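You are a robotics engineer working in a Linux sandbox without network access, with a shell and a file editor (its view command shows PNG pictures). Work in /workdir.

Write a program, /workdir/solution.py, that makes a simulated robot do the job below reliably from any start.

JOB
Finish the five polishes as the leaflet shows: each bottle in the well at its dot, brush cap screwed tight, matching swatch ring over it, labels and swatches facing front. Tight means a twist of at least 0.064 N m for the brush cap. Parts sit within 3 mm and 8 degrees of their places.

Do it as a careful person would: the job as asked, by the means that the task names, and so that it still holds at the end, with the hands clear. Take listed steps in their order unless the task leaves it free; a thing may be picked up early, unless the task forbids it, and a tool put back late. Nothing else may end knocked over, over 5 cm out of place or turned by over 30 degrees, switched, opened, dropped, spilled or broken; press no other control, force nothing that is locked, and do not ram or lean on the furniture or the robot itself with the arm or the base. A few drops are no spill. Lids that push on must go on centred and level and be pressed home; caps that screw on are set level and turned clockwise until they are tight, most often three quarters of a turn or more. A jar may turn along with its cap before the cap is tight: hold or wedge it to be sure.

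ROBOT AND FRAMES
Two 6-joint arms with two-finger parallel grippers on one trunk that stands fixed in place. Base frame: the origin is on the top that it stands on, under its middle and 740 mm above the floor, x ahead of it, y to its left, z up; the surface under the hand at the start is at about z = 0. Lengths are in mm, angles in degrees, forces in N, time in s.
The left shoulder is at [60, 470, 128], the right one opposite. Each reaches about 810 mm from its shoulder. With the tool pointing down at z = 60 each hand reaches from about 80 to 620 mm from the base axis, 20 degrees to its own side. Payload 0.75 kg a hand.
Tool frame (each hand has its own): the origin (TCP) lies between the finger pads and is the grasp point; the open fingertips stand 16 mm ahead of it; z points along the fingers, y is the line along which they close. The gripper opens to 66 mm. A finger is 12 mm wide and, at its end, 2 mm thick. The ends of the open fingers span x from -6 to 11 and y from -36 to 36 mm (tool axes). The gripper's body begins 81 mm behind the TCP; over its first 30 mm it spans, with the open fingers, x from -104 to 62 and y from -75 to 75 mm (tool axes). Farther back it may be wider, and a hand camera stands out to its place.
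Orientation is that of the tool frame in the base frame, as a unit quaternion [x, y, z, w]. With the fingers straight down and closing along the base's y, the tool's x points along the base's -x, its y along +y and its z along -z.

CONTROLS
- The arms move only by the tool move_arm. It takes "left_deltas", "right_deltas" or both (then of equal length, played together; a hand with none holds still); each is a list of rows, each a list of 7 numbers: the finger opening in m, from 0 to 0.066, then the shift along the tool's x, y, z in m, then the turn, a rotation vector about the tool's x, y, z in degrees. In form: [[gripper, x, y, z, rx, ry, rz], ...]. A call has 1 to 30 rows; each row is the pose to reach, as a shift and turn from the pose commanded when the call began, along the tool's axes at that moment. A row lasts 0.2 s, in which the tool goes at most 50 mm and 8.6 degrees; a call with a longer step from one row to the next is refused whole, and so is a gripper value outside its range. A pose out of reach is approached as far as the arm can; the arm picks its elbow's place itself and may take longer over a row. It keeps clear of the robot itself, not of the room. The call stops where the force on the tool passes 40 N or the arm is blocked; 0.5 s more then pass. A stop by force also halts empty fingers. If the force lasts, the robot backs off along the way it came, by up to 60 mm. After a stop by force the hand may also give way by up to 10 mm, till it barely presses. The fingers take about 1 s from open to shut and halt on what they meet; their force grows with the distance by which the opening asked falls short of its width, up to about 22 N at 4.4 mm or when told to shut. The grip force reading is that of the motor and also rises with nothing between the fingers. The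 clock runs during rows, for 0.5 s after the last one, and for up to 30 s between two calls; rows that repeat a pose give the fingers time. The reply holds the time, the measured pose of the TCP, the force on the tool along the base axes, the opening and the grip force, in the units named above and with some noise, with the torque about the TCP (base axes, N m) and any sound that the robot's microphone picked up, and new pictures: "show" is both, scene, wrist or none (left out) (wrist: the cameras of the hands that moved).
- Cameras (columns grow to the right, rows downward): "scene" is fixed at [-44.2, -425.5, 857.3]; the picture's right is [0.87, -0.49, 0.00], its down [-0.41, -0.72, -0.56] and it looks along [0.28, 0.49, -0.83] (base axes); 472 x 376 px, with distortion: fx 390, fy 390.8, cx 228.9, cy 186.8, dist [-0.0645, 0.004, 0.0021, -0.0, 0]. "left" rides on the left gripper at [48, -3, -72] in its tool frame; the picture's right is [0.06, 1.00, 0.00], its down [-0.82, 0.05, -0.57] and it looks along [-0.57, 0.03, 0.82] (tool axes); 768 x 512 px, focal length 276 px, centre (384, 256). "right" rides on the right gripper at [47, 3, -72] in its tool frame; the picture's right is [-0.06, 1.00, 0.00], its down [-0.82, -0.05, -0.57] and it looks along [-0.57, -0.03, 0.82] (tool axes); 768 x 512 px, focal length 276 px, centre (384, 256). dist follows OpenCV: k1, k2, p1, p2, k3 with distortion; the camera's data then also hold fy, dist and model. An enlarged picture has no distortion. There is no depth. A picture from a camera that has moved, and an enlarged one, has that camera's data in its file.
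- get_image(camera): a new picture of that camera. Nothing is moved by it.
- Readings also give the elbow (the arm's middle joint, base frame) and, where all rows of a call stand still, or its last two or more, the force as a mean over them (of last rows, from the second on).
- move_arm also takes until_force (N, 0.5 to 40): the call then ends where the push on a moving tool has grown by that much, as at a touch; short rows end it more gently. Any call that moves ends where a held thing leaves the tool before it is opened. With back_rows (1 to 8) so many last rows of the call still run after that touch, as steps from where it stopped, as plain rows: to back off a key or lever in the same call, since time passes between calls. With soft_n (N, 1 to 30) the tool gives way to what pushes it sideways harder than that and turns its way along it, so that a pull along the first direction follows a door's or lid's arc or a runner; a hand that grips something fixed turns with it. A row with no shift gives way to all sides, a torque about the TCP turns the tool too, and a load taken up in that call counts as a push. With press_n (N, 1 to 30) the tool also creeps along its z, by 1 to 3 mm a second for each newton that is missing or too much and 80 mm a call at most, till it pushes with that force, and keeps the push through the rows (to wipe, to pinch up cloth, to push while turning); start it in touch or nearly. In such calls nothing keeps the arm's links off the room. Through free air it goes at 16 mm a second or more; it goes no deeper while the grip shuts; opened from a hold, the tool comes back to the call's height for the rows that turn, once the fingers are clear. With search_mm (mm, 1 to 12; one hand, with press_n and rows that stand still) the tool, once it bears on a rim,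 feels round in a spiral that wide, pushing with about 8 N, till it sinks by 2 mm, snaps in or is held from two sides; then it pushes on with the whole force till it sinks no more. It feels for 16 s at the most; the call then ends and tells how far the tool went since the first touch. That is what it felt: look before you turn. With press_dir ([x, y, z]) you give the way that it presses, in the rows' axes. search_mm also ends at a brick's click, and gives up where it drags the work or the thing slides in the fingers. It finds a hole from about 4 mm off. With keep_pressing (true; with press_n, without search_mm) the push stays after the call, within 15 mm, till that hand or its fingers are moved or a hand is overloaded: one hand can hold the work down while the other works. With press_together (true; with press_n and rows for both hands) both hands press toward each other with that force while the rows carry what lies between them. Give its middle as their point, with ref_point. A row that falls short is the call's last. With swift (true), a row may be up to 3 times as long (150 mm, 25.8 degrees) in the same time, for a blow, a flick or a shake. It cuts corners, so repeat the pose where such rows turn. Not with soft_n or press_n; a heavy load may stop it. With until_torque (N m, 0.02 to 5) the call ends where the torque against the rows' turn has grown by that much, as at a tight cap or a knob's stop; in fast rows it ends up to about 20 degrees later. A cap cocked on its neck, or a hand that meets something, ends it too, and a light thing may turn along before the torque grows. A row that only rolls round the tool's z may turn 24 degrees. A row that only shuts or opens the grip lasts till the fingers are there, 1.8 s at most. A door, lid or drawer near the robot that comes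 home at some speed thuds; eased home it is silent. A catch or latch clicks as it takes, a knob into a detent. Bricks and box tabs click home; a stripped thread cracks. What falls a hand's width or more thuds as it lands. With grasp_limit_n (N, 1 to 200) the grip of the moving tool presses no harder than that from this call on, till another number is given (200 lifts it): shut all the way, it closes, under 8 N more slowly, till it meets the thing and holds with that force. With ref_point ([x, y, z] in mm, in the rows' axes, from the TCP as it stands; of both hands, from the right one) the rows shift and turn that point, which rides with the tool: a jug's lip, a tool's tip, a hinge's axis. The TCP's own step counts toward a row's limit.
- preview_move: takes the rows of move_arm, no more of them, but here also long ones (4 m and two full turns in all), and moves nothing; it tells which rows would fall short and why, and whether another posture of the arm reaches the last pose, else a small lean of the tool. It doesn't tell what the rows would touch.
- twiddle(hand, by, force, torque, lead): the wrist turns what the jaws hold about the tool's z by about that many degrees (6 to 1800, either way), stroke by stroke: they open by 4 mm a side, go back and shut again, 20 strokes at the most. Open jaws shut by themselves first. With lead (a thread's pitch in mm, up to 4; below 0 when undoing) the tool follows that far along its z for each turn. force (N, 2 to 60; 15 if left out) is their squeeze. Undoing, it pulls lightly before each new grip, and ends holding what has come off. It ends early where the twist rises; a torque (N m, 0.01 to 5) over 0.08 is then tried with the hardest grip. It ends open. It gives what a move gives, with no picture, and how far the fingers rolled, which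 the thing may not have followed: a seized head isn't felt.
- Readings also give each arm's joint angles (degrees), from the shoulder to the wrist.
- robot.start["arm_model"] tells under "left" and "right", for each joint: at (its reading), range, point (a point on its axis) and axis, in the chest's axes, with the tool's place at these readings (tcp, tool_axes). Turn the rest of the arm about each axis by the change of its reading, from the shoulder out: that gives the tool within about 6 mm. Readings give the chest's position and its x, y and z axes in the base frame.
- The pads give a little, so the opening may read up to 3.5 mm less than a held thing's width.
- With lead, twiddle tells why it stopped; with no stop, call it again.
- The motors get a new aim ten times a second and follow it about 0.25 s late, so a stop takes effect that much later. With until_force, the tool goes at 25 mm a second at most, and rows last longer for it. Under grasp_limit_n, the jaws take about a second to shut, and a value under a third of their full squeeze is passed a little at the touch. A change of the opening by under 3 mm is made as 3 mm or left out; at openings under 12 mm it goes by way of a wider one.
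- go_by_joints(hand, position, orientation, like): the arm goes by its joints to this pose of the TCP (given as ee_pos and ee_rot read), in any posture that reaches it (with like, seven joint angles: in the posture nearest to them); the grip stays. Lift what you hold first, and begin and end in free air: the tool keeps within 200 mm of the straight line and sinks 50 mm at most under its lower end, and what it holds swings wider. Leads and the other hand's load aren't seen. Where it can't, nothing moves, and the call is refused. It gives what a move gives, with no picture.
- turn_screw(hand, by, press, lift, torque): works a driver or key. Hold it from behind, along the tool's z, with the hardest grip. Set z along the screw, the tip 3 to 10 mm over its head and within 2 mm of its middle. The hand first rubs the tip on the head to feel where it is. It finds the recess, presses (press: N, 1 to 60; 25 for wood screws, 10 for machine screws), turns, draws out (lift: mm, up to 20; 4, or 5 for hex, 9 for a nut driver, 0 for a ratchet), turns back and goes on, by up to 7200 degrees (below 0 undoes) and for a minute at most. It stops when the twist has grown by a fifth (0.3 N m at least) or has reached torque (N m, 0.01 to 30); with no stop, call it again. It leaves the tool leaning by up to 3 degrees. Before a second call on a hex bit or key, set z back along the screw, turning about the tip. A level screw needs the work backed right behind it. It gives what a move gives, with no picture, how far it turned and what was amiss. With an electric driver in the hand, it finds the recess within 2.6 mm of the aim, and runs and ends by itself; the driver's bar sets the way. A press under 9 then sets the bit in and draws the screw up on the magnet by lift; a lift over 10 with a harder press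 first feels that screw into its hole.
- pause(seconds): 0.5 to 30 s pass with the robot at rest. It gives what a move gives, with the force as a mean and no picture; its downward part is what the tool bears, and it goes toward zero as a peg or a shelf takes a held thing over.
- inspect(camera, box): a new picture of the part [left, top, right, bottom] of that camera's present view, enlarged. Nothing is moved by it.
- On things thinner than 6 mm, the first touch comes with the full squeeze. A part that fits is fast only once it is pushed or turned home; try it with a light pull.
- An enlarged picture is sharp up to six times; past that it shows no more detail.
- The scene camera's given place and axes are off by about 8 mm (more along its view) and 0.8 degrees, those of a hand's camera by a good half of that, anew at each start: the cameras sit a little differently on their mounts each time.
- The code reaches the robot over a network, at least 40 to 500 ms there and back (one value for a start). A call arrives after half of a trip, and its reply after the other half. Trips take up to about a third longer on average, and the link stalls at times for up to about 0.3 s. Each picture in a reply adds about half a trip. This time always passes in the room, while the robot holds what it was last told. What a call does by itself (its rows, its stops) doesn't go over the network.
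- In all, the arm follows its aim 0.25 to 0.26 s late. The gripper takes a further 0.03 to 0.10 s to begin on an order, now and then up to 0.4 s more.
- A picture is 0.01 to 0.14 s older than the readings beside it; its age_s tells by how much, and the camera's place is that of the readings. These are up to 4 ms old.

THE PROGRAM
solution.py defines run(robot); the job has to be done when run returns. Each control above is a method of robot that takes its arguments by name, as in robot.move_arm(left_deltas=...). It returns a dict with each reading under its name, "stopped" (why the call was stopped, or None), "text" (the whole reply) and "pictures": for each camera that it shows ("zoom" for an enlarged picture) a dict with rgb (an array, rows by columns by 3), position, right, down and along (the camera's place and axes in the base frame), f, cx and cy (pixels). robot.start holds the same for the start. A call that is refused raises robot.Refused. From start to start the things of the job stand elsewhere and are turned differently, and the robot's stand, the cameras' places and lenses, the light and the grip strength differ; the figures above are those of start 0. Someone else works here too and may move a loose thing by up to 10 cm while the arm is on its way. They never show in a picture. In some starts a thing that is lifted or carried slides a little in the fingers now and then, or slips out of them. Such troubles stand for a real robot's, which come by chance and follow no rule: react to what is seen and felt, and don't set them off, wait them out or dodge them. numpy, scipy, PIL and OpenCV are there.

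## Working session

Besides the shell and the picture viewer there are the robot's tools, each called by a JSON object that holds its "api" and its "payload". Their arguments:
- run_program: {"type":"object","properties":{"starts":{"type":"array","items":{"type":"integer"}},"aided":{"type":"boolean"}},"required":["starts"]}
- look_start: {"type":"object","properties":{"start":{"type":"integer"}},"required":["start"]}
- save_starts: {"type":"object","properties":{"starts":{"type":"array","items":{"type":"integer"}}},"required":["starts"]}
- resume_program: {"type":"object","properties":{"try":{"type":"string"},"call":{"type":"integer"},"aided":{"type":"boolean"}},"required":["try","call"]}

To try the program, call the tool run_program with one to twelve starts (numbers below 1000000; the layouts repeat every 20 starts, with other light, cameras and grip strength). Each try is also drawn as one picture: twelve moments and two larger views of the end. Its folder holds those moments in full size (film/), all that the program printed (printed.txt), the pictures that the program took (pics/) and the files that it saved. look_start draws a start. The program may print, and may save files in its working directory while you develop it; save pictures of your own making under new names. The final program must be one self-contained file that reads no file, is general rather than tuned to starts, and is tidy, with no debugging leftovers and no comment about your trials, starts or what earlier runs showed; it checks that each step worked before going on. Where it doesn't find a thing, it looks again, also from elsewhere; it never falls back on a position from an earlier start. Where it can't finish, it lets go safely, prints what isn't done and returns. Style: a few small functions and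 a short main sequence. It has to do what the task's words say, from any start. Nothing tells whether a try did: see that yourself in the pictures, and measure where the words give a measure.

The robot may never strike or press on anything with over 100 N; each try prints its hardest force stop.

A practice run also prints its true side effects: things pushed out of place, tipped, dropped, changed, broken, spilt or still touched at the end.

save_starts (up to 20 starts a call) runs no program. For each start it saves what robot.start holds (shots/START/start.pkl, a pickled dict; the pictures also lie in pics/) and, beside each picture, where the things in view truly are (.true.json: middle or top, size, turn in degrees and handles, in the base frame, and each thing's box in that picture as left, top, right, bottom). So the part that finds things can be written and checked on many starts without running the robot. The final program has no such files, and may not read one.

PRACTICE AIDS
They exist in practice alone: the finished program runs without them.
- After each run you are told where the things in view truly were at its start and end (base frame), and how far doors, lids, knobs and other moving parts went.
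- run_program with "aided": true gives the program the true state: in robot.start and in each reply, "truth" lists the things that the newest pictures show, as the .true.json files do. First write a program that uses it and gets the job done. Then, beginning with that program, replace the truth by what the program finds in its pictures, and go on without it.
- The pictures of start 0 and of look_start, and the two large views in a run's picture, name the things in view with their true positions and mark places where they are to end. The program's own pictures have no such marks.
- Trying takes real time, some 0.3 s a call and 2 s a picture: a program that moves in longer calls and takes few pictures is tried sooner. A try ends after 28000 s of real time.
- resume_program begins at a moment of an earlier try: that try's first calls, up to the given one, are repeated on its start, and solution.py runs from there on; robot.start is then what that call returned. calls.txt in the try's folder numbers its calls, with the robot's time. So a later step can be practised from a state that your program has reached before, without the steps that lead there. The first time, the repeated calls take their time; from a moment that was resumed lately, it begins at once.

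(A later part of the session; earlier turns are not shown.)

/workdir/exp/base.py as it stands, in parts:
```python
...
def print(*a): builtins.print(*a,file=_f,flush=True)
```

```bash
cd /workdir; ls -d runs/009*; cat > a5.py <<'E'
import pickle,glob,numpy as np
np.set_printoptions(precision=2,suppress=True,linewidth=170)
for f in sorted(glob.glob('runs/009*/log.pkl')):
    D=pickle.load(open(f,'rb'))
    for x in (300,280):
        d=[e for e in D if e['p0'][0]==x]; E=np.array([e['cmd']-e['q'] for e in d]); T=np.array([e['tau'] for e in d])
        fit=[np.polyfit(T[:,j],E[:,j],1) for j in range(6)]
        print(f,x,'deg/Nm',np.array(fit)[:,0],'off',np.array(fit)[:,1],'res',np.array([np.std(E[:,j]-np.polyval(fit[j],T[:,j])) for j in range(6)]))
        for tag in ['creep1','creep-1','ramp1','ramp4','ramp12']:
            k=[i for i,e in enumerate(d) if e['tag']==tag]
            if tag[0]=='r': print('  ',tag,'mid',E[k].mean(0),'half',(E[k[::2]].mean(0)-E[k[1::2]].mean(0))/2,'sd',(E[k[::2]].std(0)+E[k[1::2]].std(0))/2)
            else: print('  ',tag,E[k].mean(0),E[k].std(0))
D=pickle.load(open(sorted(glob.glob('runs/009*/log.pkl'))[0],'rb'))
for a,b in zip(D[:64],D[1:65]): print('%8s'%b['tag'],'dcmd',b['cmd']-a['cmd'],'dq',b['q']-a['q'],'tau',b['tau'],'dp',b['p']-a['p'])
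E
python3 a5.py
```

```text
runs/009_start24
runs/009_start42
runs/009_start5
runs/009_start24/log.pkl 300 deg/Nm [-0.06  0.26 -0.08 -0.81  0.04 -1.97] off [ 0.01 -0.84 -0.82 -0.06  0.19  0.02] res [0.15 0.73 0.3  0.16 0.31 0.16]
   creep1 [ 0.2  -0.3  -0.95  0.17  0.19 -0.02] [0.08 0.11 0.24 0.08 0.24 0.07]
   creep-1 [-0.17 -2.   -0.27 -0.25 -0.23 -0.21] [0.04 0.13 0.24 0.12 0.29 0.08]
   ramp1 mid [ 0.   -0.95 -1.06 -0.11  0.35  0.09] half [-0.06  0.9  -0.43  0.18  0.2   0.1 ] sd [0.1  0.16 0.29 0.08 0.27 0.1 ]
   ramp4 mid [ 0.04 -0.93 -1.01 -0.07  0.3   0.11] half [ 0.11  1.03 -0.65  0.22  0.31  0.2 ] sd [0.06 0.16 0.29 0.07 0.26 0.11]
   ramp12 mid [ 0.02 -0.95 -0.96 -0.01  0.27  0.14] half [ 0.13  0.85 -0.32  0.24  0.09  0.12] sd [0.03 0.15 0.31 0.07 0.28 0.06]
runs/009_start24/log.pkl 280 deg/Nm [-0.26  0.21 -0.15 -0.75  0.11 -1.28] off [ 0.13 -0.44 -0.41 -0.04  0.05  0.15] res [0.15 0.41 0.11 0.16 0.18 0.22]
   creep1 [ 0.07 -0.03 -0.9   0.17  0.16 -0.01] [0.07 0.06 0.09 0.17 0.13 0.14]
   creep-1 [ 0.09 -1.05  0.09 -0.29 -0.25  0.18] [0.07 0.11 0.06 0.16 0.07 0.25]
   ramp1 mid [ 0.14 -0.6  -0.48  0.06  0.12  0.13] half [ 0.12  0.51 -0.57  0.29  0.38  0.14] sd [0.1  0.03 0.08 0.09 0.09 0.18]
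   ramp4 mid [ 0.2  -0.46 -0.44 -0.   -0.03  0.23] half [ 0.15  0.54 -0.48  0.25  0.21  0.1 ] sd [0.1  0.11 0.08 0.06 0.11 0.17]
   ramp12 mid [ 0.13 -0.45 -0.47 -0.    0.06  0.02] half [ 0.19  0.43 -0.41  0.16  0.22  0.18] sd [0.11 0.09 0.08 0.09 0.09 0.14]
runs/009_start42/log.pkl 300 deg/Nm [-0.11  0.13 -0.08 -0.85  0.05 -1.42] off [-0.05 -0.82 -0.73 -0.05  0.1  -0.  ] res [0.12 0.79 0.33 0.14 0.32 0.15]
   creep1 [ 0.14 -0.25 -0.82  0.24  0.03  0.17] [0.04 0.06 0.08 0.08 0.11 0.03]
   creep-1 [-0.2  -2.09  0.02 -0.2  -0.47 -0.07] [0.04 0.12 0.22 0.05 0.23 0.05]
   ramp1 mid [ 0.08 -1.1  -0.56 -0.11  0.04  0.17] half [-0.04  0.96 -0.58  0.18  0.42  0.17] sd [0.1  0.07 0.34 0.07 0.27 0.13]
   ramp4 mid [-0.06 -1.06 -0.79  0.01  0.17  0.03] half [ 0.02  0.96 -0.54  0.24  0.36  0.15] sd [0.06 0.09 0.16 0.02 0.11 0.12]
   ramp12 mid [-0.01 -0.9  -0.95 -0.07  0.26  0.09] half [ 0.05  0.85 -0.27  0.33  0.11  0.01] sd [0.04 0.07 0.11 0.05 0.05 0.07]
runs/009_start42/log.pkl 280 deg/Nm [-0.17  0.19 -0.14 -0.79  0.12 -1.21] off [ 0.12 -0.5  -0.41 -0.02  0.03  0.08] res [0.14 0.39 0.14 0.13 0.17 0.2 ]
   creep1 [ 0.12 -0.03 -0.81  0.27  0.19  0.12] [0.17 0.11 0.15 0.15 0.15 0.12]
   creep-1 [-0.01 -1.03 -0.   -0.19 -0.27 -0.13] [0.1  0.1  0.11 0.12 0.13 0.15]
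   ramp1 mid [ 0.03 -0.59 -0.44  0.04  0.04 -0.1 ] half [ 0.12  0.43 -0.35  0.23  0.23  0.18] sd [0.14 0.13 0.13 0.06 0.12 0.18]
   ramp4 mid [ 0.11 -0.49 -0.51  0.06  0.07  0.03] half [ 0.06  0.5  -0.43  0.21  0.18  0.03] sd [0.06 0.19 0.14 0.12 0.08 0.18]
   ramp12 mid [ 0.2  -0.43 -0.51 -0.02  0.09  0.16] half [-0.01  0.48 -0.38  0.24  0.23 -0.06] sd [0.12 0.14 0.07 0.09 0.05 0.07]
runs/009_start5/log.pkl 300 deg/Nm [-0.1   0.21 -0.09 -0.71  0.05 -1.82] off [ 0.01 -0.82 -0.84 -0.07  0.24  0.09] res [0.11 0.73 0.22 0.16 0.25 0.15]
   creep1 [ 0.15 -0.11 -1.22  0.15  0.42  0.22] [0.05 0.05 0.12 0.07 0.09 0.07]
   creep-1 [-0.07 -1.98 -0.28 -0.24 -0.07 -0.1 ] [0.09 0.09 0.17 0.09 0.22 0.08]
   ramp1 mid [-0.02 -0.99 -0.92  0.01  0.18  0.01] half [-0.05  0.76 -0.37  0.08  0.22  0.21] sd [0.09 0.18 0.36 0.08 0.27 0.15]
   ramp4 mid [ 0.02 -0.96 -0.83 -0.16  0.1   0.21] half [ 0.03  0.87 -0.42  0.25  0.21  0.08] sd [0.06 0.06 0.1  0.09 0.12 0.05]
   ramp12 mid [-0.03 -0.92 -0.96 -0.06  0.27  0.17] half [ 0.02  0.88 -0.48  0.29  0.21  0.09] sd [0.04 0.1  0.13 0.07 0.14 0.07]
runs/009_start5/log.pkl 280 deg/Nm [-0.2   0.37 -0.15 -0.87  0.15 -1.56] off [ 0.04 -0.49 -0.36 -0.02  0.03  0.02] res [0.18 0.39 0.15 0.16 0.2  0.21]
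   creep1 [-0.06 -0.04 -0.93  0.25  0.38  0.05] [0.09 0.09 0.09 0.18 0.11 0.09]
   creep-1 [-0.14 -1.06  0.07 -0.17 -0.31 -0.28] [0.14 0.08 0.08 0.11 0.09 0.19]
   ramp1 mid [ 0.24 -0.57 -0.32 -0.07 -0.1   0.16] half [ 0.19  0.55 -0.52  0.21  0.28  0.2 ] sd [0.09 0.22 0.18 0.11 0.13 0.18]
   ramp4 mid [ 0.09 -0.51 -0.4  -0.11 -0.03  0.14] half [-0.    0.54 -0.51  0.19  0.3  -0.04] sd [0.07 0.08 0.11 0.09 0.09 0.12]
   ramp12 mid [ 0.03 -0.56 -0.46 -0.    0.05 -0.02] half [ 0.25  0.51 -0.48  0.14  0.29  0.3 ] sd [0.06 0.12 0.09 0.1  0.08 0.11]
     pre dcmd [ 2.5  2.5 -2.5  2.5  2.5  2.5] dq [ 2.06  2.04 -1.72  2.46  1.33  2.52] tau [ 0.12  1.4   4.59 -0.13  3.23 -0.01] dp [-23.2  13.5  -9. ]
  creep1 dcmd [ 0.06  0.06 -0.06  0.06  0.06  0.06] dq [ 0.04  0.29 -0.41  0.01  0.36  0.16] tau [ 0.31  1.5   4.73 -0.08  3.33 -0.01] dp [-0.2  0.4 -0.5]
  creep1 dcmd [ 0.06  0.06 -0.06  0.06  0.06  0.06] dq [ 0.14  0.02 -0.01  0.01 -0.01  0.14] tau [ 0.03  1.03  3.43 -0.14  2.44  0.01] dp [-1.1  0.6 -0.1]
  creep1 dcmd [ 0.06  0.06 -0.06  0.06  0.06  0.06] dq [ 0.13 -0.03  0.05  0.01 -0.03  0.13] tau [ 0.11  0.54  2.4  -0.05  1.94  0.04] dp [-1.1  0.4  0. ]
  creep1 dcmd [ 0.06  0.06 -0.06  0.06  0.06  0.06] dq [ 0.01  0.01 -0.02  0.    0.01  0.01] tau [ 0.01  0.45  2.34 -0.15  1.91 -0.04] dp [-0.1  0.1  0. ]
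  creep1 dcmd [ 0.06  0.06 -0.06  0.06  0.06  0.06] dq [ 0.01  0.35 -0.49  0.27  0.64  0.01] tau [ 0.22  2.    5.13 -0.14  3.39 -0.05] dp [-1.1  0.1 -0.5]
  creep1 dcmd [ 0.06  0.06 -0.06  0.06  0.06  0.06] dq [ 0.    0.02 -0.04  0.    0.02  0.01] tau [ 0.19  1.65  4.79 -0.11  3.28 -0.03] dp [0.  0.1 0. ]
  creep1 dcmd [ 0.06  0.06 -0.06  0.06  0.06  0.06] dq [ 0.13  0.17 -0.42  0.01  0.24  0.14] tau [-0.06  1.33  3.86 -0.17  2.7   0.01] dp [-0.7  1.2  0.6]
  creep1 dcmd [ 0.06  0.06 -0.06  0.06  0.06  0.06] dq [ 0.18 -0.05  0.12  0.01 -0.08  0.06] tau [-0.07  0.66  2.95 -0.16  2.3  -0.01] dp [-1.6  0.5 -0.2]
  creep1 dcmd [ 0.06  0.06 -0.06  0.06  0.06  0.06] dq [ 0.02 -0.    0.    0.01 -0.    0.14] tau [-0.1   0.13  1.82 -0.16  1.61 -0.01] dp [-0.2  0.1  0. ]
  creep1 dcmd [ 0.06  0.06 -0.06  0.06  0.06  0.06] dq [ 0.15 -0.03  0.01  0.01  0.01  0.15] tau [ 0.27  0.99  3.36 -0.11  2.5  -0.05] dp [-1.3  0.5  0.2]
     pre dcmd [-2.5 -2.5  2.5 -2.5 -2.5 -2.5] dq [-2.35 -0.68  1.7  -1.81 -2.01 -2.58] tau [ 0.06 -0.36 -5.08  0.13 -4.18  0.02] dp [ 24.6 -11.5  -3.1]
 creep-1 dcmd [-0.06 -0.06  0.06 -0.06 -0.06 -0.06] dq [-0.01 -0.01  0.02 -0.   -0.01 -0.13] tau [ 0.21 -0.13 -4.26  0.2  -3.61  0.02] dp [ 0.1 -0.1  0. ]
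 creep-1 dcmd [-0.06 -0.06  0.06 -0.06 -0.06 -0.06] dq [-0.09 -0.22  0.38 -0.1  -0.21  0.03] tau [-0.12 -0.49 -4.85  0.06 -3.9   0.02] dp [ 0.7 -1.2  0. ]
 creep-1 dcmd [-0.06 -0.06  0.06 -0.06 -0.06 -0.06] dq [-0.04  0.08 -0.11 -0.41  0.07  0.  ] tau [ 0.29 -0.25 -4.12  0.2  -3.37 -0.01] dp [ 1.7 -0.7 -0.2]
 creep-1 dcmd [-0.06 -0.06  0.06 -0.06 -0.06 -0.06] dq [ 0.   -0.01 -0.04 -0.    0.05  0.  ] tau [ 0.04 -0.61 -4.42  0.04 -3.45  0.02] dp [0.  0.  0.3]
 creep-1 dcmd [-0.06 -0.06  0.06 -0.06 -0.06 -0.06] dq [0. 0. 0. 0. 0. 0.] tau [-0.12 -0.46 -4.41  0.01 -3.51  0.04] dp [0. 0. 0.]
 creep-1 dcmd [-0.06 -0.06  0.06 -0.06 -0.06 -0.06] dq [-0.1  -0.12  0.09 -0.   -0.22 -0.1 ] tau [ 0.12 -0.57 -5.08  0.16 -4.05  0.07] dp [1.  0.  0.6]
 creep-1 dcmd [-0.06 -0.06  0.06 -0.06 -0.06 -0.06] dq [-0.03 -0.32  0.35 -0.05 -0.44 -0.03] tau [ 0.02 -0.93 -5.33  0.15 -4.15  0.03] dp [0.5 0.  1. ]
 creep-1 dcmd [-0.06 -0.06  0.06 -0.06 -0.06 -0.06] dq [-0.09 -0.09  0.31 -0.06 -0.12 -0.2 ] tau [-0.14 -0.61 -5.18  0.05 -4.09  0.02] dp [ 0.5 -1.2 -0.8]
 creep-1 dcmd [-0.06 -0.06  0.06 -0.06 -0.06 -0.06] dq [-0.07 -0.06  0.1   0.01 -0.29  0.05] tau [ 0.   -0.34 -4.9   0.11 -3.97  0.02] dp [0.8 0.3 0. ]
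 creep-1 dcmd [-0.06 -0.06  0.06 -0.06 -0.06 -0.06] dq [-0.07 -0.03  0.05 -0.   -0.02 -0.07] tau [-0.38  1.1  -1.71 -0.02 -2.18  0.02] dp [ 0.5 -0.4  0. ]
    one1 dcmd [ 0.  -2.2  0.   0.   0.   0. ] dq [-0.1  -2.06 -0.17 -0.11  0.22 -0.2 ] tau [ 0.   -0.16 -3.68  0.05 -3.13 -0.  ] dp [ 1.4 -0.1 19.1]
 single1 dcmd [ 0.   -0.12  0.    0.    0.    0.  ] dq [ 0.01  0.   -0.16 -0.1   0.1   0.02] tau [-0.37  0.65 -2.48 -0.06 -2.55 -0.  ] dp [0.4 0.1 0.8]
 single1 dcmd [ 0.   -0.12  0.    0.    0.    0.  ] dq [-0.   -0.3   0.24  0.01 -0.2  -0.  ] tau [-0.03  0.09 -3.97  0.1  -3.43  0.04] dp [-0.1 -0.2  1.4]
 single1 dcmd [ 0.   -0.12  0.    0.    0.    0.  ] dq [ 0.   -0.17  0.02 -0.05 -0.    0.01] tau [-0.04  0.46 -3.16  0.08 -3.12 -0.01] dp [ 0.1 -0.1  1.4]
    one1 dcmd [0.  2.2 0.  0.  0.  0. ] dq [ 0.03  0.22  0.14 -0.05 -0.26  0.03] tau [-0.13 -1.85 -1.23  0.    0.06 -0.02] dp [ 0.1  0.3 -2.7]
 single1 dcmd [0.   0.12 0.   0.   0.   0.  ] dq [-0.01  0.45  0.18 -0.02  0.14 -0.  ] tau [ 0.06  1.01  3.12  0.03  2.07 -0.04] dp [-0.5 -1.2 -4.9]
 single1 dcmd [0.   0.12 0.   0.   0.   0.  ] dq [0. 0. 0. 0. 0. 0.] tau [ 0.15 -0.33  1.37  0.05  1.37 -0.01] dp [0. 0. 0.]
 single1 dcmd [0.   0.12 0.   0.   0.   0.  ] dq [0. 0. 0. 0. 0. 0.] tau [-0.19 -0.79  0.04 -0.07  0.6   0.01] dp [0. 0. 0.]
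    one2 dcmd [ 0.   0.  -2.2  0.   0.   0. ] dq [ 0.03  0.17 -1.46 -0.07 -0.04  0.04] tau [0.05 1.71 4.22 0.14 3.   0.01] dp [2.8 5.3 6.1]
 single2 dcmd [ 0.    0.   -0.12  0.    0.    0.  ] dq [-0.03  0.08 -0.53  0.06  0.1  -0.04] tau [0.33 1.81 4.64 0.25 3.1  0.04] dp [0.9 1.5 2.1]
 single2 dcmd [ 0.    0.   -0.12  0.    0.    0.  ] dq [-0.05  0.03 -0.33  0.11  0.1  -0.06] tau [-0.24  2.25  5.14  0.02  3.26  0.02] dp [0.5 0.8 1.5]
 single2 dcmd [ 0.    0.   -0.12  0.    0.    0.  ] dq [ 0.06  0.04 -0.06 -0.14 -0.44  0.07] tau [ 0.19 -1.44 -2.03  0.   -0.91  0.02] dp [0.8 1.6 0. ]
    one2 dcmd [0.  0.  2.2 0.  0.  0. ] dq [-0.03  0.11  1.68  0.11  0.21 -0.04] tau [-0.32 -0.73 -0.71 -0.15 -0.42  0.01] dp [-3.6 -6.5 -9.8]
 single2 dcmd [0.   0.   0.12 0.   0.   0.  ] dq [ 0.03 -0.05  0.34 -0.01 -0.03  0.03] tau [ 0.23 -1.72 -2.43  0.1  -1.13  0.03] dp [-0.8 -1.  -1.3]
 single2 dcmd [0.   0.   0.12 0.   0.   0.  ] dq [ 0.03  0.03  0.01 -0.05  0.06  0.04] tau [ 0.02 -1.83 -2.71  0.06 -1.25  0.03] dp [-0.2 -0.2 -0.3]
 single2 dcmd [0.   0.   0.12 0.   0.   0.  ] dq [-0.03 -0.03  0.57 -0.01 -0.29 -0.03] tau [-0.11 -1.22 -2.88 -0.05 -1.73 -0.04] dp [-0.4 -1.3 -2.7]
    one0 dcmd [-2.2  0.   0.   0.   0.   0. ] dq [-2.22  0.06 -0.07  0.02  0.17 -0.39] tau [0.23 0.62 2.21 0.2  1.45 0.02] dp [17.  -9.8 -0.1]
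 single0 dcmd [-0.12  0.    0.    0.    0.    0.  ] dq [-0.05 -0.03  0.04 -0.   -0.02 -0.05] tau [0.09 0.45 2.22 0.1  1.55 0.03] dp [ 0.3 -0.3  0. ]
 single0 dcmd [-0.12  0.    0.    0.    0.    0.  ] dq [ 0.   -0.09  0.11 -0.1  -0.08  0.13] tau [0.55 0.75 2.46 0.3  1.6  0.01] dp [ 0.2 -0.3  0.2]
 single0 dcmd [-0.12  0.    0.    0.    0.    0.  ] dq [-0.26  0.1  -0.12  0.2   0.13 -0.05] tau [ 0.2   0.96  2.49  0.04  1.53 -0.01] dp [ 1.4 -0.8 -0.3]
    one0 dcmd [2.2 0.  0.  0.  0.  0. ] dq [ 1.96 -0.02 -0.23 -0.13  0.04  0.25] tau [-0.34  0.33  1.86 -0.2   1.34  0.  ] dp [-14.3   9.    1.4]
 single0 dcmd [0.12 0.   0.   0.   0.   0.  ] dq [-0.01  0.01 -0.02 -0.    0.01 -0.01] tau [-0.13 -1.36 -1.27 -0.12 -0.38 -0.01] dp [0.1 0.  0. ]
 single0 dcmd [0.12 0.   0.   0.   0.   0.  ] dq [ 0.11 -0.02  0.03  0.   -0.01  0.11] tau [-0.3  -0.35  0.32  0.02  0.41  0.03] dp [-0.9  0.4  0. ]
 single0 dcmd [0.12 0.   0.   0.   0.   0.  ] dq [ 0.28  0.   -0.01 -0.15  0.05 -0.04] tau [-0.34 -0.63 -0.52 -0.05 -0.04 -0.03] dp [-1.8  0.8  0. ]
    one3 dcmd [ 0.   0.   0.  -2.2  0.   0. ] dq [-0.05  0.05 -0.09 -1.81 -0.01 -0.19] tau [ 0.03 -1.79 -2.73  0.04 -1.29 -0.03] dp [ 6.1 -2.8  0.1]
 single3 dcmd [ 0.    0.    0.   -0.12  0.    0.  ] dq [-0.02  0.03  0.02 -0.06  0.04 -0.13] tau [-0.42 -1.77 -2.46 -0.14 -1.05 -0.01] dp [ 0.2 -0.4 -0.4]
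 single3 dcmd [ 0.    0.    0.   -0.12  0.    0.  ] dq [0. 0. 0. 0. 0. 0.] tau [-0.41  0.12  0.77 -0.01  0.57  0.02] dp [0. 0. 0.]
 single3 dcmd [ 0.    0.    0.   -0.12  0.    0.  ] dq [0. 0. 0. 0. 0. 0.] tau [0.18 0.22 0.78 0.19 0.53 0.  ] dp [0. 0. 0.]
    one3 dcmd [0.  0.  0.  2.2 0.  0. ] dq [ 0.05 -0.02  0.05  1.55  0.02  0.1 ] tau [ 0.29 -1.03 -1.43  0.   -0.53 -0.  ] dp [-5.2  2.5 -0.2]
 single3 dcmd [0.   0.   0.   0.12 0.   0.  ] dq [ 0.   -0.03  0.05  0.05 -0.12 -0.  ] tau [ 0.35 -2.08 -3.03  0.05 -1.41 -0.01] dp [-0.1  0.3  0. ]
 single3 dcmd [0.   0.   0.   0.12 0.   0.  ] dq [-0.01 -0.02  0.02  0.16 -0.04 -0.02] tau [-0.37 -1.3  -1.05 -0.27 -0.12 -0.04] dp [-0.4  0.3  0.1]
 single3 dcmd [0.   0.   0.   0.12 0.   0.  ] dq [-0.01  0.04 -0.07  0.1   0.08  0.09] tau [-0.31 -0.81 -0.98 -0.22 -0.36 -0.04] dp [-0.2  0.1  0. ]
    one4 dcmd [ 0.   0.   0.   0.  -2.2  0. ] dq [ 0.01 -0.09  0.16  0.31 -1.85 -0.02] tau [0.52 0.21 1.88 0.13 1.74 0.  ] dp [1.7 5.7 0. ]
 single4 dcmd [ 0.    0.    0.    0.   -0.12  0.  ] dq [ 0.01  0.02 -0.04 -0.    0.01  0.01] tau [-0.22  1.03  3.63 -0.16  2.77  0.  ] dp [0.  0.1 0. ]
 single4 dcmd [ 0.    0.    0.    0.   -0.12  0.  ] dq [ 0.04  0.06 -0.13 -0.05 -0.08  0.05] tau [-0.22  1.16  4.18 -0.15  3.26  0.  ] dp [0.2 0.8 0.2]
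 single4 dcmd [ 0.    0.    0.    0.   -0.12  0.  ] dq [0. 0. 0. 0. 0. 0.] tau [-0.04  1.42  4.87 -0.11  3.71 -0.03] dp [0. 0. 0.]
    one4 dcmd [0.  0.  0.  0.  2.2 0. ] dq [-0.03 -0.01  0.09 -0.04  1.2  -0.02] tau [ 0.1  -0.89 -1.1  -0.06 -0.7  -0.  ] dp [-1.8 -4.2 -0.4]
 single4 dcmd [0.   0.   0.   0.   0.12 0.  ] dq [ 0.06 -0.07  0.1  -0.06  0.32  0.07] tau [ 0.17  0.41  1.73  0.13  1.14 -0.01] dp [-1.  -1.2  0.1]
 single4 dcmd [0.   0.   0.   0.   0.12 0.  ] dq [0. 0. 0. 0. 0. 0.] tau [-0.17 -0.94 -0.82  0.01 -0.31 -0.02] dp [0. 0. 0.]
 single4 dcmd [0.   0.   0.   0.   0.12 0.  ] dq [0. 0. 0. 0. 0. 0.] tau [-0.25 -0.96 -0.77  0.01 -0.26  0.03] dp [0. 0. 0.]
   ramp1 dcmd [ 2.01  1.87 -1.78  1.77  2.09  2.13] dq [ 2.25  1.45 -1.27  1.6   2.36  2.09] tau [ 0.44  1.14  4.29 -0.01  3.04 -0.03] dp [-24.3   8.3  -6. ]
    wait dcmd [0. 0. 0. 0. 0. 0.] dq [-0.03  0.05 -0.07  0.11  0.07  0.08] tau [ 0.06  1.62  4.73 -0.17  3.17 -0.06] dp [-0.1  0.1 -0.1]
```

```bash
cd /workdir; ls; ls runs; cat exp/base.py; cat exp/kin.py
```

```text
a5.py
exp
m_arm.py
m_rack.py
mont.py
ofit.py
pics
rackviews.pkl
runs
shots
solution.py
start0
tab.py
truth.py
view
002_start1
003_start2
004_start2
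005_start2
005_start5
006_start2
007_start5
008_start1
008_start12
008_start17
008_start4
009_start24
009_start42
009_start5
import numpy as np, pickle, cv2
from scipy.spatial.transform import Rotation as Rot
np.set_printoptions(precision=2,suppress=True,linewidth=160)
DOWN=np.diag([-1.,1,-1])
def Rz(a): return Rot.from_euler('z',a,degrees=True).as_matrix()
def Ry(a): return Rot.from_euler('y',a,degrees=True).as_matrix()
def Rx(a): return Rot.from_euler('x',a,degrees=True).as_matrix()
def rv(R): return Rot.from_matrix(R).as_rotvec(degrees=True)
def vr(v): return Rot.from_rotvec(v,degrees=True).as_matrix()
LOG=[]
class Arm:
    def __init__(s,robot,side):
        s.robot,s.side=robot,side; s.grip=66.; s.read(robot.start)
    def read(s,r):
        s.r=r; s.p=np.array(r[s.side+'_ee_pos']); s.R=Rot.from_quat(r[s.side+'_ee_rot']).as_matrix()
        s.gap=r[s.side+'_finger_gap']; s.F=np.array(r[s.side+'_force']); s.q=np.array(r[s.side+'_joint angles'])
    def rel(s,dp,dr=(0,0,0),v=40,w=8,hold=0,grip=None,**kw):
        if grip is not None: s.grip=grip
        dp=s.R.T@np.array(dp,float); dr=s.R.T@np.array(dr,float)
        n=int(max(1,np.ceil(np.linalg.norm(dp)/v),np.ceil(np.linalg.norm(dr)/w)))
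        rows=[[s.grip/1e3,*(dp*k/n/1e3),*(dr*k/n)] for k in range(1,n+1)]
        rows+=[rows[-1]]*hold
        r=s.robot.move_arm(**{s.side+'_deltas':[[float(x) for x in a] for a in rows]},**kw); s.read(r); return r
    def go(s,p,R,n=2,**kw):
        for i in range(n):
            r=s.rel(np.array(p)-s.p,rv(R@s.R.T),**kw)
            print(s.side,'go',np.array(p),'err',s.p-p,rv(s.R@R.T),'F',s.F,'q',s.q,r['stopped'],'t',r['t'])
    def pic(s,box=None):
        r=s.robot.inspect(camera=s.side,box=box) if box else s.robot.get_image(camera=s.side)
        pc=list(r['pictures'].values())[0]
        LOG.append(dict(side=s.side,p=s.p,R=s.R,q=s.q,gap=s.gap,pic=pc,truth=r.get('truth'),box=box))
        return pc
def dump(): pickle.dump(LOG,open('log.pkl','wb'))
import builtins
_f=open('log.txt','w')
def print(*a): builtins.print(*a,file=_f,flush=True)
J=[0,1,3,4,5,6]
class Kin:
    def __init__(s,start,side):
        m=start['arm_model'][side]; s.q0=np.array(m['at'])[J]
        s.pt=np.array(m['point'])[J]+start['chest position']; s.ax=np.array(m['axis'])[J]; s.ax/=np.linalg.norm(s.ax,axis=1)[:,None]
        s.p0=np.array(m['tcp'])+start['chest position']; s.R0=Rot.from_matrix(np.array(m['tool_axes']).T).as_matrix()
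    def fk(s,q,jac=False):
        R=np.eye(3); t=np.zeros(3); A=[];P=[]
        for a,p,d in zip(s.ax,s.pt,q-s.q0):
            A.append(R@a);P.append(R@p+t)
            Q=vr(a*d); t=t+R@(p-Q@p); R=R@Q
        p=R@s.p0+t
        if not jac: return p,R@s.R0
        A=np.array(A); return p,R@s.R0,np.vstack([np.cross(A,p-np.array(P)).T*np.pi/180,A.T])
    def ik(s,p,R,q):
        q=np.array(q,float)
        for i in range(30):
            a,B,Jm=s.fk(q,True); d=np.linalg.solve(Jm,np.r_[p-a,rv(R@B.T)]); q+=d*min(1,20/np.abs(d).max())
            if np.abs(d).max()<1e-4: break
        return q
```

```bash
cd /workdir; cat ofit.py; cat m_rack.py; cat m_arm.py; cat truth.py; cat mont.py
```

```text
"""offline measuring tools"""
import numpy as np, cv2, pickle, glob
from scipy.spatial.transform import Rotation as Rot
from scipy.optimize import least_squares
from scipy.ndimage import map_coordinates
np.set_printoptions(precision=2,suppress=True,linewidth=170)
def Rz(a): return Rot.from_euler('z',a,degrees=True).as_matrix()
def rv(R): return Rot.from_matrix(R).as_rotvec(degrees=True)
def vr(v): return Rot.from_rotvec(v,degrees=True).as_matrix()
def campose(pc): return Rot.from_matrix(np.array([pc['right'],pc['down'],pc['along']]).T).as_matrix(),np.array(pc['position'],float)
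def proj(pc,R,t,P):
    c=(P-t)@R; return c[:,:2]/c[:,2:]*pc['f']+[pc['cx'],pc['cy']]
def edges(img,uv,n,reach):
    s=np.arange(-reach,reach+.01,.5); X=uv[:,None]+s[None,:,None]*n[:,None]
    v=cv2.remap(img,X[...,0].astype('f4'),X[...,1].astype('f4'),cv2.INTER_LINEAR)
    g=np.linalg.norm(v[:,2:]-v[:,:-2],axis=2); k=np.clip(g.argmax(1),1,g.shape[1]-2); i=np.arange(len(k))
    a,b,c=g[i,k-1],g[i,k],g[i,k+1]; d=np.clip((a-c)/(2*(a-2*b+c)-1e-9),-1,1)
    ok=(b>6)&(uv>reach).all(1)&(uv<np.array(img.shape[1::-1])-reach-1).all(1)&(v.max(2).min(1)>60)
    return s[k+1]+d*.5,ok
def seg(a,b,n,m=.1): t=np.linspace(m,1-m,n)[:,None]; a,b=np.array(a,float),np.array(b,float); return np.c_[a+(b-a)*t,np.tile((b-a)/np.linalg.norm(b-a),(n,1))]
def circ(c,r,n):
    a=np.arange(n)*2*np.pi/n; z=0*a; return np.c_[c[0]+r*np.cos(a),c[1]+r*np.sin(a),c[2]+z,-np.sin(a),np.cos(a),z]
def rect(x0,x1,y0,y1,z,nx,ny): return np.vstack([seg([x0,y0,z],[x1,y0,z],nx),seg([x1,y0,z],[x1,y1,z],ny),seg([x1,y1,z],[x0,y1,z],nx),seg([x0,y1,z],[x0,y0,z],ny)])
HUES=dict(red=0,yellow=50,teal=178,purple=272,pink=328)
def blobs(rgb):
    hsv=cv2.cvtColor(rgb.astype('f4')/255,cv2.COLOR_RGB2HSV); out=[]
    for k,(n,h) in enumerate(HUES.items()):
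        m=(np.abs((hsv[...,0]-h+180)%360-180)<14)&(hsv[...,1]>.3)&(hsv[...,2]>.15)
        c,l,st,ce=cv2.connectedComponentsWithStats(m.astype('u1'))
        out+=[(k,ce[i],st[i,4]) for i in range(1,c) if st[i,4]>40]
    return out
from ofit import *
from truth import things
G0=dict(pitch=58,dy=-24.6,dr=8.7,wx=15.9,wy0=-9.4,wy1=22.1,W=38.4)
def model(g):
    L=[circ([k*g['pitch'],g['dy'],21],g['dr'],24) for k in range(-2,3)]
    L+=[rect(k*g['pitch']-g['wx'],k*g['pitch']+g['wx'],g['wy0'],g['wy1'],21,6,6) for k in range(-2,3)]
    return np.vstack(L+[rect(-150,150,-g['W'],g['W'],21,30,8)])
V=[]
for d,s in [('004_start2',2),('007_start5',5),('008_start1',1),('008_start4',4),('008_start12',12),('008_start17',17)]:
    rk=[t for t in things(s) if 'rack' in t['name']][0]; Q=Rz(rk['yaw']); o=np.r_[rk['centre'][:2],0]
    for i,e in enumerate(pickle.load(open(f'runs/{d}/log.pkl','rb'))):
        pc=e['pic']
        if e['box']: continue
        R,t=campose(pc); R,t=Q.T@R,Q.T@(t-o)
        D=np.array([[k*58,-24.6,21] for k in range(-2,3)],float)
        if ((D-t)@R)[:,2].min()<20 or abs(t[0])>160: continue
        uv=proj(pc,R,t,D); B=blobs(pc['rgb']); M=[]
        for k in range(5):
            c=[b for b in B if b[0]==k and np.linalg.norm(b[1]-uv[k])<45 and b[1].min()>12]
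            if c: M.append((k,min(c,key=lambda b:np.linalg.norm(b[1]-uv[k]))[1]))
        if len(M)<3: continue
        f=lambda x: np.r_[(proj(pc,vr(x[:3])@R,t+x[3:],D[[m[0] for m in M]])-[m[1] for m in M]).ravel(),x[:3]/4,x[3:]/8]
        x=least_squares(f,np.zeros(6),loss='soft_l1').x
        V.append(dict(e=e,run=d,i=i,Q=Q,o=o,R=vr(x[:3])@R,t=t+x[3:],img=cv2.GaussianBlur(pc['rgb'].astype('f4'),(0,0),.7)))
print(len(V))
g=dict(G0); keys=list(g)
for it,reach in enumerate([8,5,4,3,2,2,2,2]):
    H=np.zeros((len(keys),)*2); b=np.zeros(len(keys)); M=model(g); dM=[(model({**g,k:g[k]+.01})-M)[:,:3]*100 for k in keys]
    for v in V:
        pc=v['e']['pic']
        for sub in range(2):
            P=lambda X,x=np.zeros(6): proj(pc,vr(x[:3])@v['R'],v['t']+x[3:],X)
            uv=P(M[:,:3]); T=P(M[:,:3]+M[:,3:]*.1)-uv; n=np.c_[T[:,1],-T[:,0]]; n/=np.linalg.norm(n,axis=1)[:,None]
            d,ok=edges(v['img'],uv,n,reach)
            Jp=np.array([((P(M[:,:3],e*.01)-uv)*n).sum(1)*100 for e in np.eye(6)]).T; Jg=np.array([((P(M[:,:3]+m*.01)-uv)*n).sum(1)*100 for m in dM]).T
            x=np.zeros(6)
            for _ in range(5):
                w=ok/(1+((d-Jp@x)/(reach/5))**2)**2; A=(Jp.T*w)@Jp+np.eye(6)*1e-3; x=np.linalg.solve(A,(Jp.T*w)@d)
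            v['R']=vr(x[:3])@v['R']; v['t']=v['t']+x[3:]; v['rms']=np.sqrt((w*(d-Jp@x)**2).sum()/w.sum()); v['n']=w.sum(); v['info']=A
        C=(Jg.T*w)@Jp; H+=(Jg.T*w)@Jg-C@np.linalg.solve(A,C.T); b+=(Jg.T*w)@(d-Jp@x)
    dg=np.linalg.solve(H+np.eye(len(keys))*1,b)
    for k,z in zip(keys,dg): g[k]+=z*(it>2)
    print({k:round(float(z),2) for k,z in g.items()})
ims=[]
for v in V:
    pc=v['e']['pic']; R,t=campose(pc); Rt=v['Q']@v['R']; tt=v['Q']@v['t']+v['o']
    print(v['run'],v['i'],v['e']['side'][0],'n %3d rms %.2f'%(v['n'],v['rms']),'dt',tt-t,'dR world',rv(Rt@R.T),'cam',rv(R.T@Rt),'q',v['e']['q'][[0,1,3,4,5,6]])
    im=pc['rgb'][...,::-1].copy()
    for u in proj(pc,v['R'],v['t'],model(g)[:,:3]): cv2.circle(im,tuple(int(a*8) for a in u),8,(0,200,0),-1,cv2.LINE_AA,3)
    ims.append(im); v['Rt'],v['tt']=Rt,tt; del v['img']
pickle.dump(V,open('rackviews.pkl','wb'))
from mont import mont
mont(ims[:1]+ims[1::11],2,768,'view/a.png')
from ofit import *
exec(open('exp/kin.py').read())
V=pickle.load(open('rackviews.pkl','rb'))
for run in ['008_start1','008_start4','008_start12','008_start17']:
  st=pickle.load(open(f"shots/{run.split('start')[1]}/start.pkl",'rb'))
  for side in ['left','right']:
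    K=Kin(st,side); vs=[v for v in V if v['run']==run and v['e']['side']==side]
    pc=st['pictures'][side]; Rc,tc=campose(pc); Rm=K.R0.T@Rc; tm=K.R0.T@(tc-K.p0)
    if run=='008_start1': print('mount',tm,rv(Rm))
    for v in vs:
        Rc,tc=campose(v['e']['pic']); R=Rc@Rm.T; v['qq']=K.ik(tc-R@tm,R,v['e']['q'][J])
    print(run,side,len(vs),'ik-reading',np.abs([v['qq']-v['e']['q'][J] for v in vs]).max(0))
    def res(x,mode):
        out=[]
        for v in vs:
            p,R=K.fk(v['qq']+x[:6])
            Rc=R@vr(x[9:12])@Rm; tc=p+R@(tm+x[6:9])
            if mode: B=vr(np.r_[x[12:14],0]); o=np.array([60,470 if side=='left' else -470,0]); Rc=B@Rc; tc=B@(tc-o)+o+[0,0,x[14]]
            out.append(np.r_[(tc-v['tt']),rv(Rc@v['Rt'].T)])
        return np.array(out)
    for mode in (0,1):
        sig=np.r_[[2]*6,[3]*3,[.4]*3,.5,.5,3]
        s=least_squares(lambda x:np.r_[(res(x,mode)/[.5,.5,.5,.15,.15,.15]).ravel(),x/sig],np.zeros(15))
        print('   mode',mode,'rms',np.sqrt((res(s.x,mode)**2).mean(0)),'dq',s.x[:6],'mount',s.x[6:9],s.x[9:12],'base',s.x[12:])
import json,numpy as np
def things(s):
    T={}
    for c in ['scene','left','right']:
        for t in json.load(open(f'/workdir/shots/{s%20}/pics/000_{c}.true.json'))['things']:
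            T[(t['name'],tuple(t['centre']))]=t
    return list(T.values())
if __name__=='__main__':
    for s in range(20):
        r=[t for t in things(s) if 'rack' in t['name']][0]
        a=np.radians(r['yaw']); u=np.array([np.cos(a),np.sin(a)]); v=np.array([-u[1],u[0]])
        W=np.array([np.array(r['centre'][:2])+u*58*k+v*9 for k in range(-2,3)]); W=W[np.argsort(-W[:,1])]
        print(s,r['centre'],r['yaw'],'L',np.linalg.norm(W-[60,470],axis=1).round(),'R',np.linalg.norm(W-[60,-470],axis=1).round())
import sys,cv2,numpy as np
def mont(files,cols,w,out,labels=None):
    ims=[]
    for i,f in enumerate(files):
        im=cv2.imread(f) if isinstance(f,str) else f
        h=int(im.shape[0]*w/im.shape[1]); im=cv2.resize(im,(w,h),interpolation=cv2.INTER_AREA if w<im.shape[1] else cv2.INTER_CUBIC)
        cv2.putText(im,str(labels[i] if labels else i),(4,16),0,0.55,(0,255,0),2)
        ims.append(im)
    H=max(i.shape[0] for i in ims)
    ims=[cv2.copyMakeBorder(i,0,H-i.shape[0],0,0,0) for i in ims]
    while len(ims)%cols: ims.append(np.zeros_like(ims[0]))
    cv2.imwrite(out,np.vstack([np.hstack(ims[i:i+cols]) for i in range(0,len(ims),cols)]))
if __name__=='__main__':
    import os
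    fs=sys.argv[4:]
    mont(fs,int(sys.argv[2]),int(sys.argv[3]),sys.argv[1],[os.path.basename(f)[:-4] for f in fs])
```

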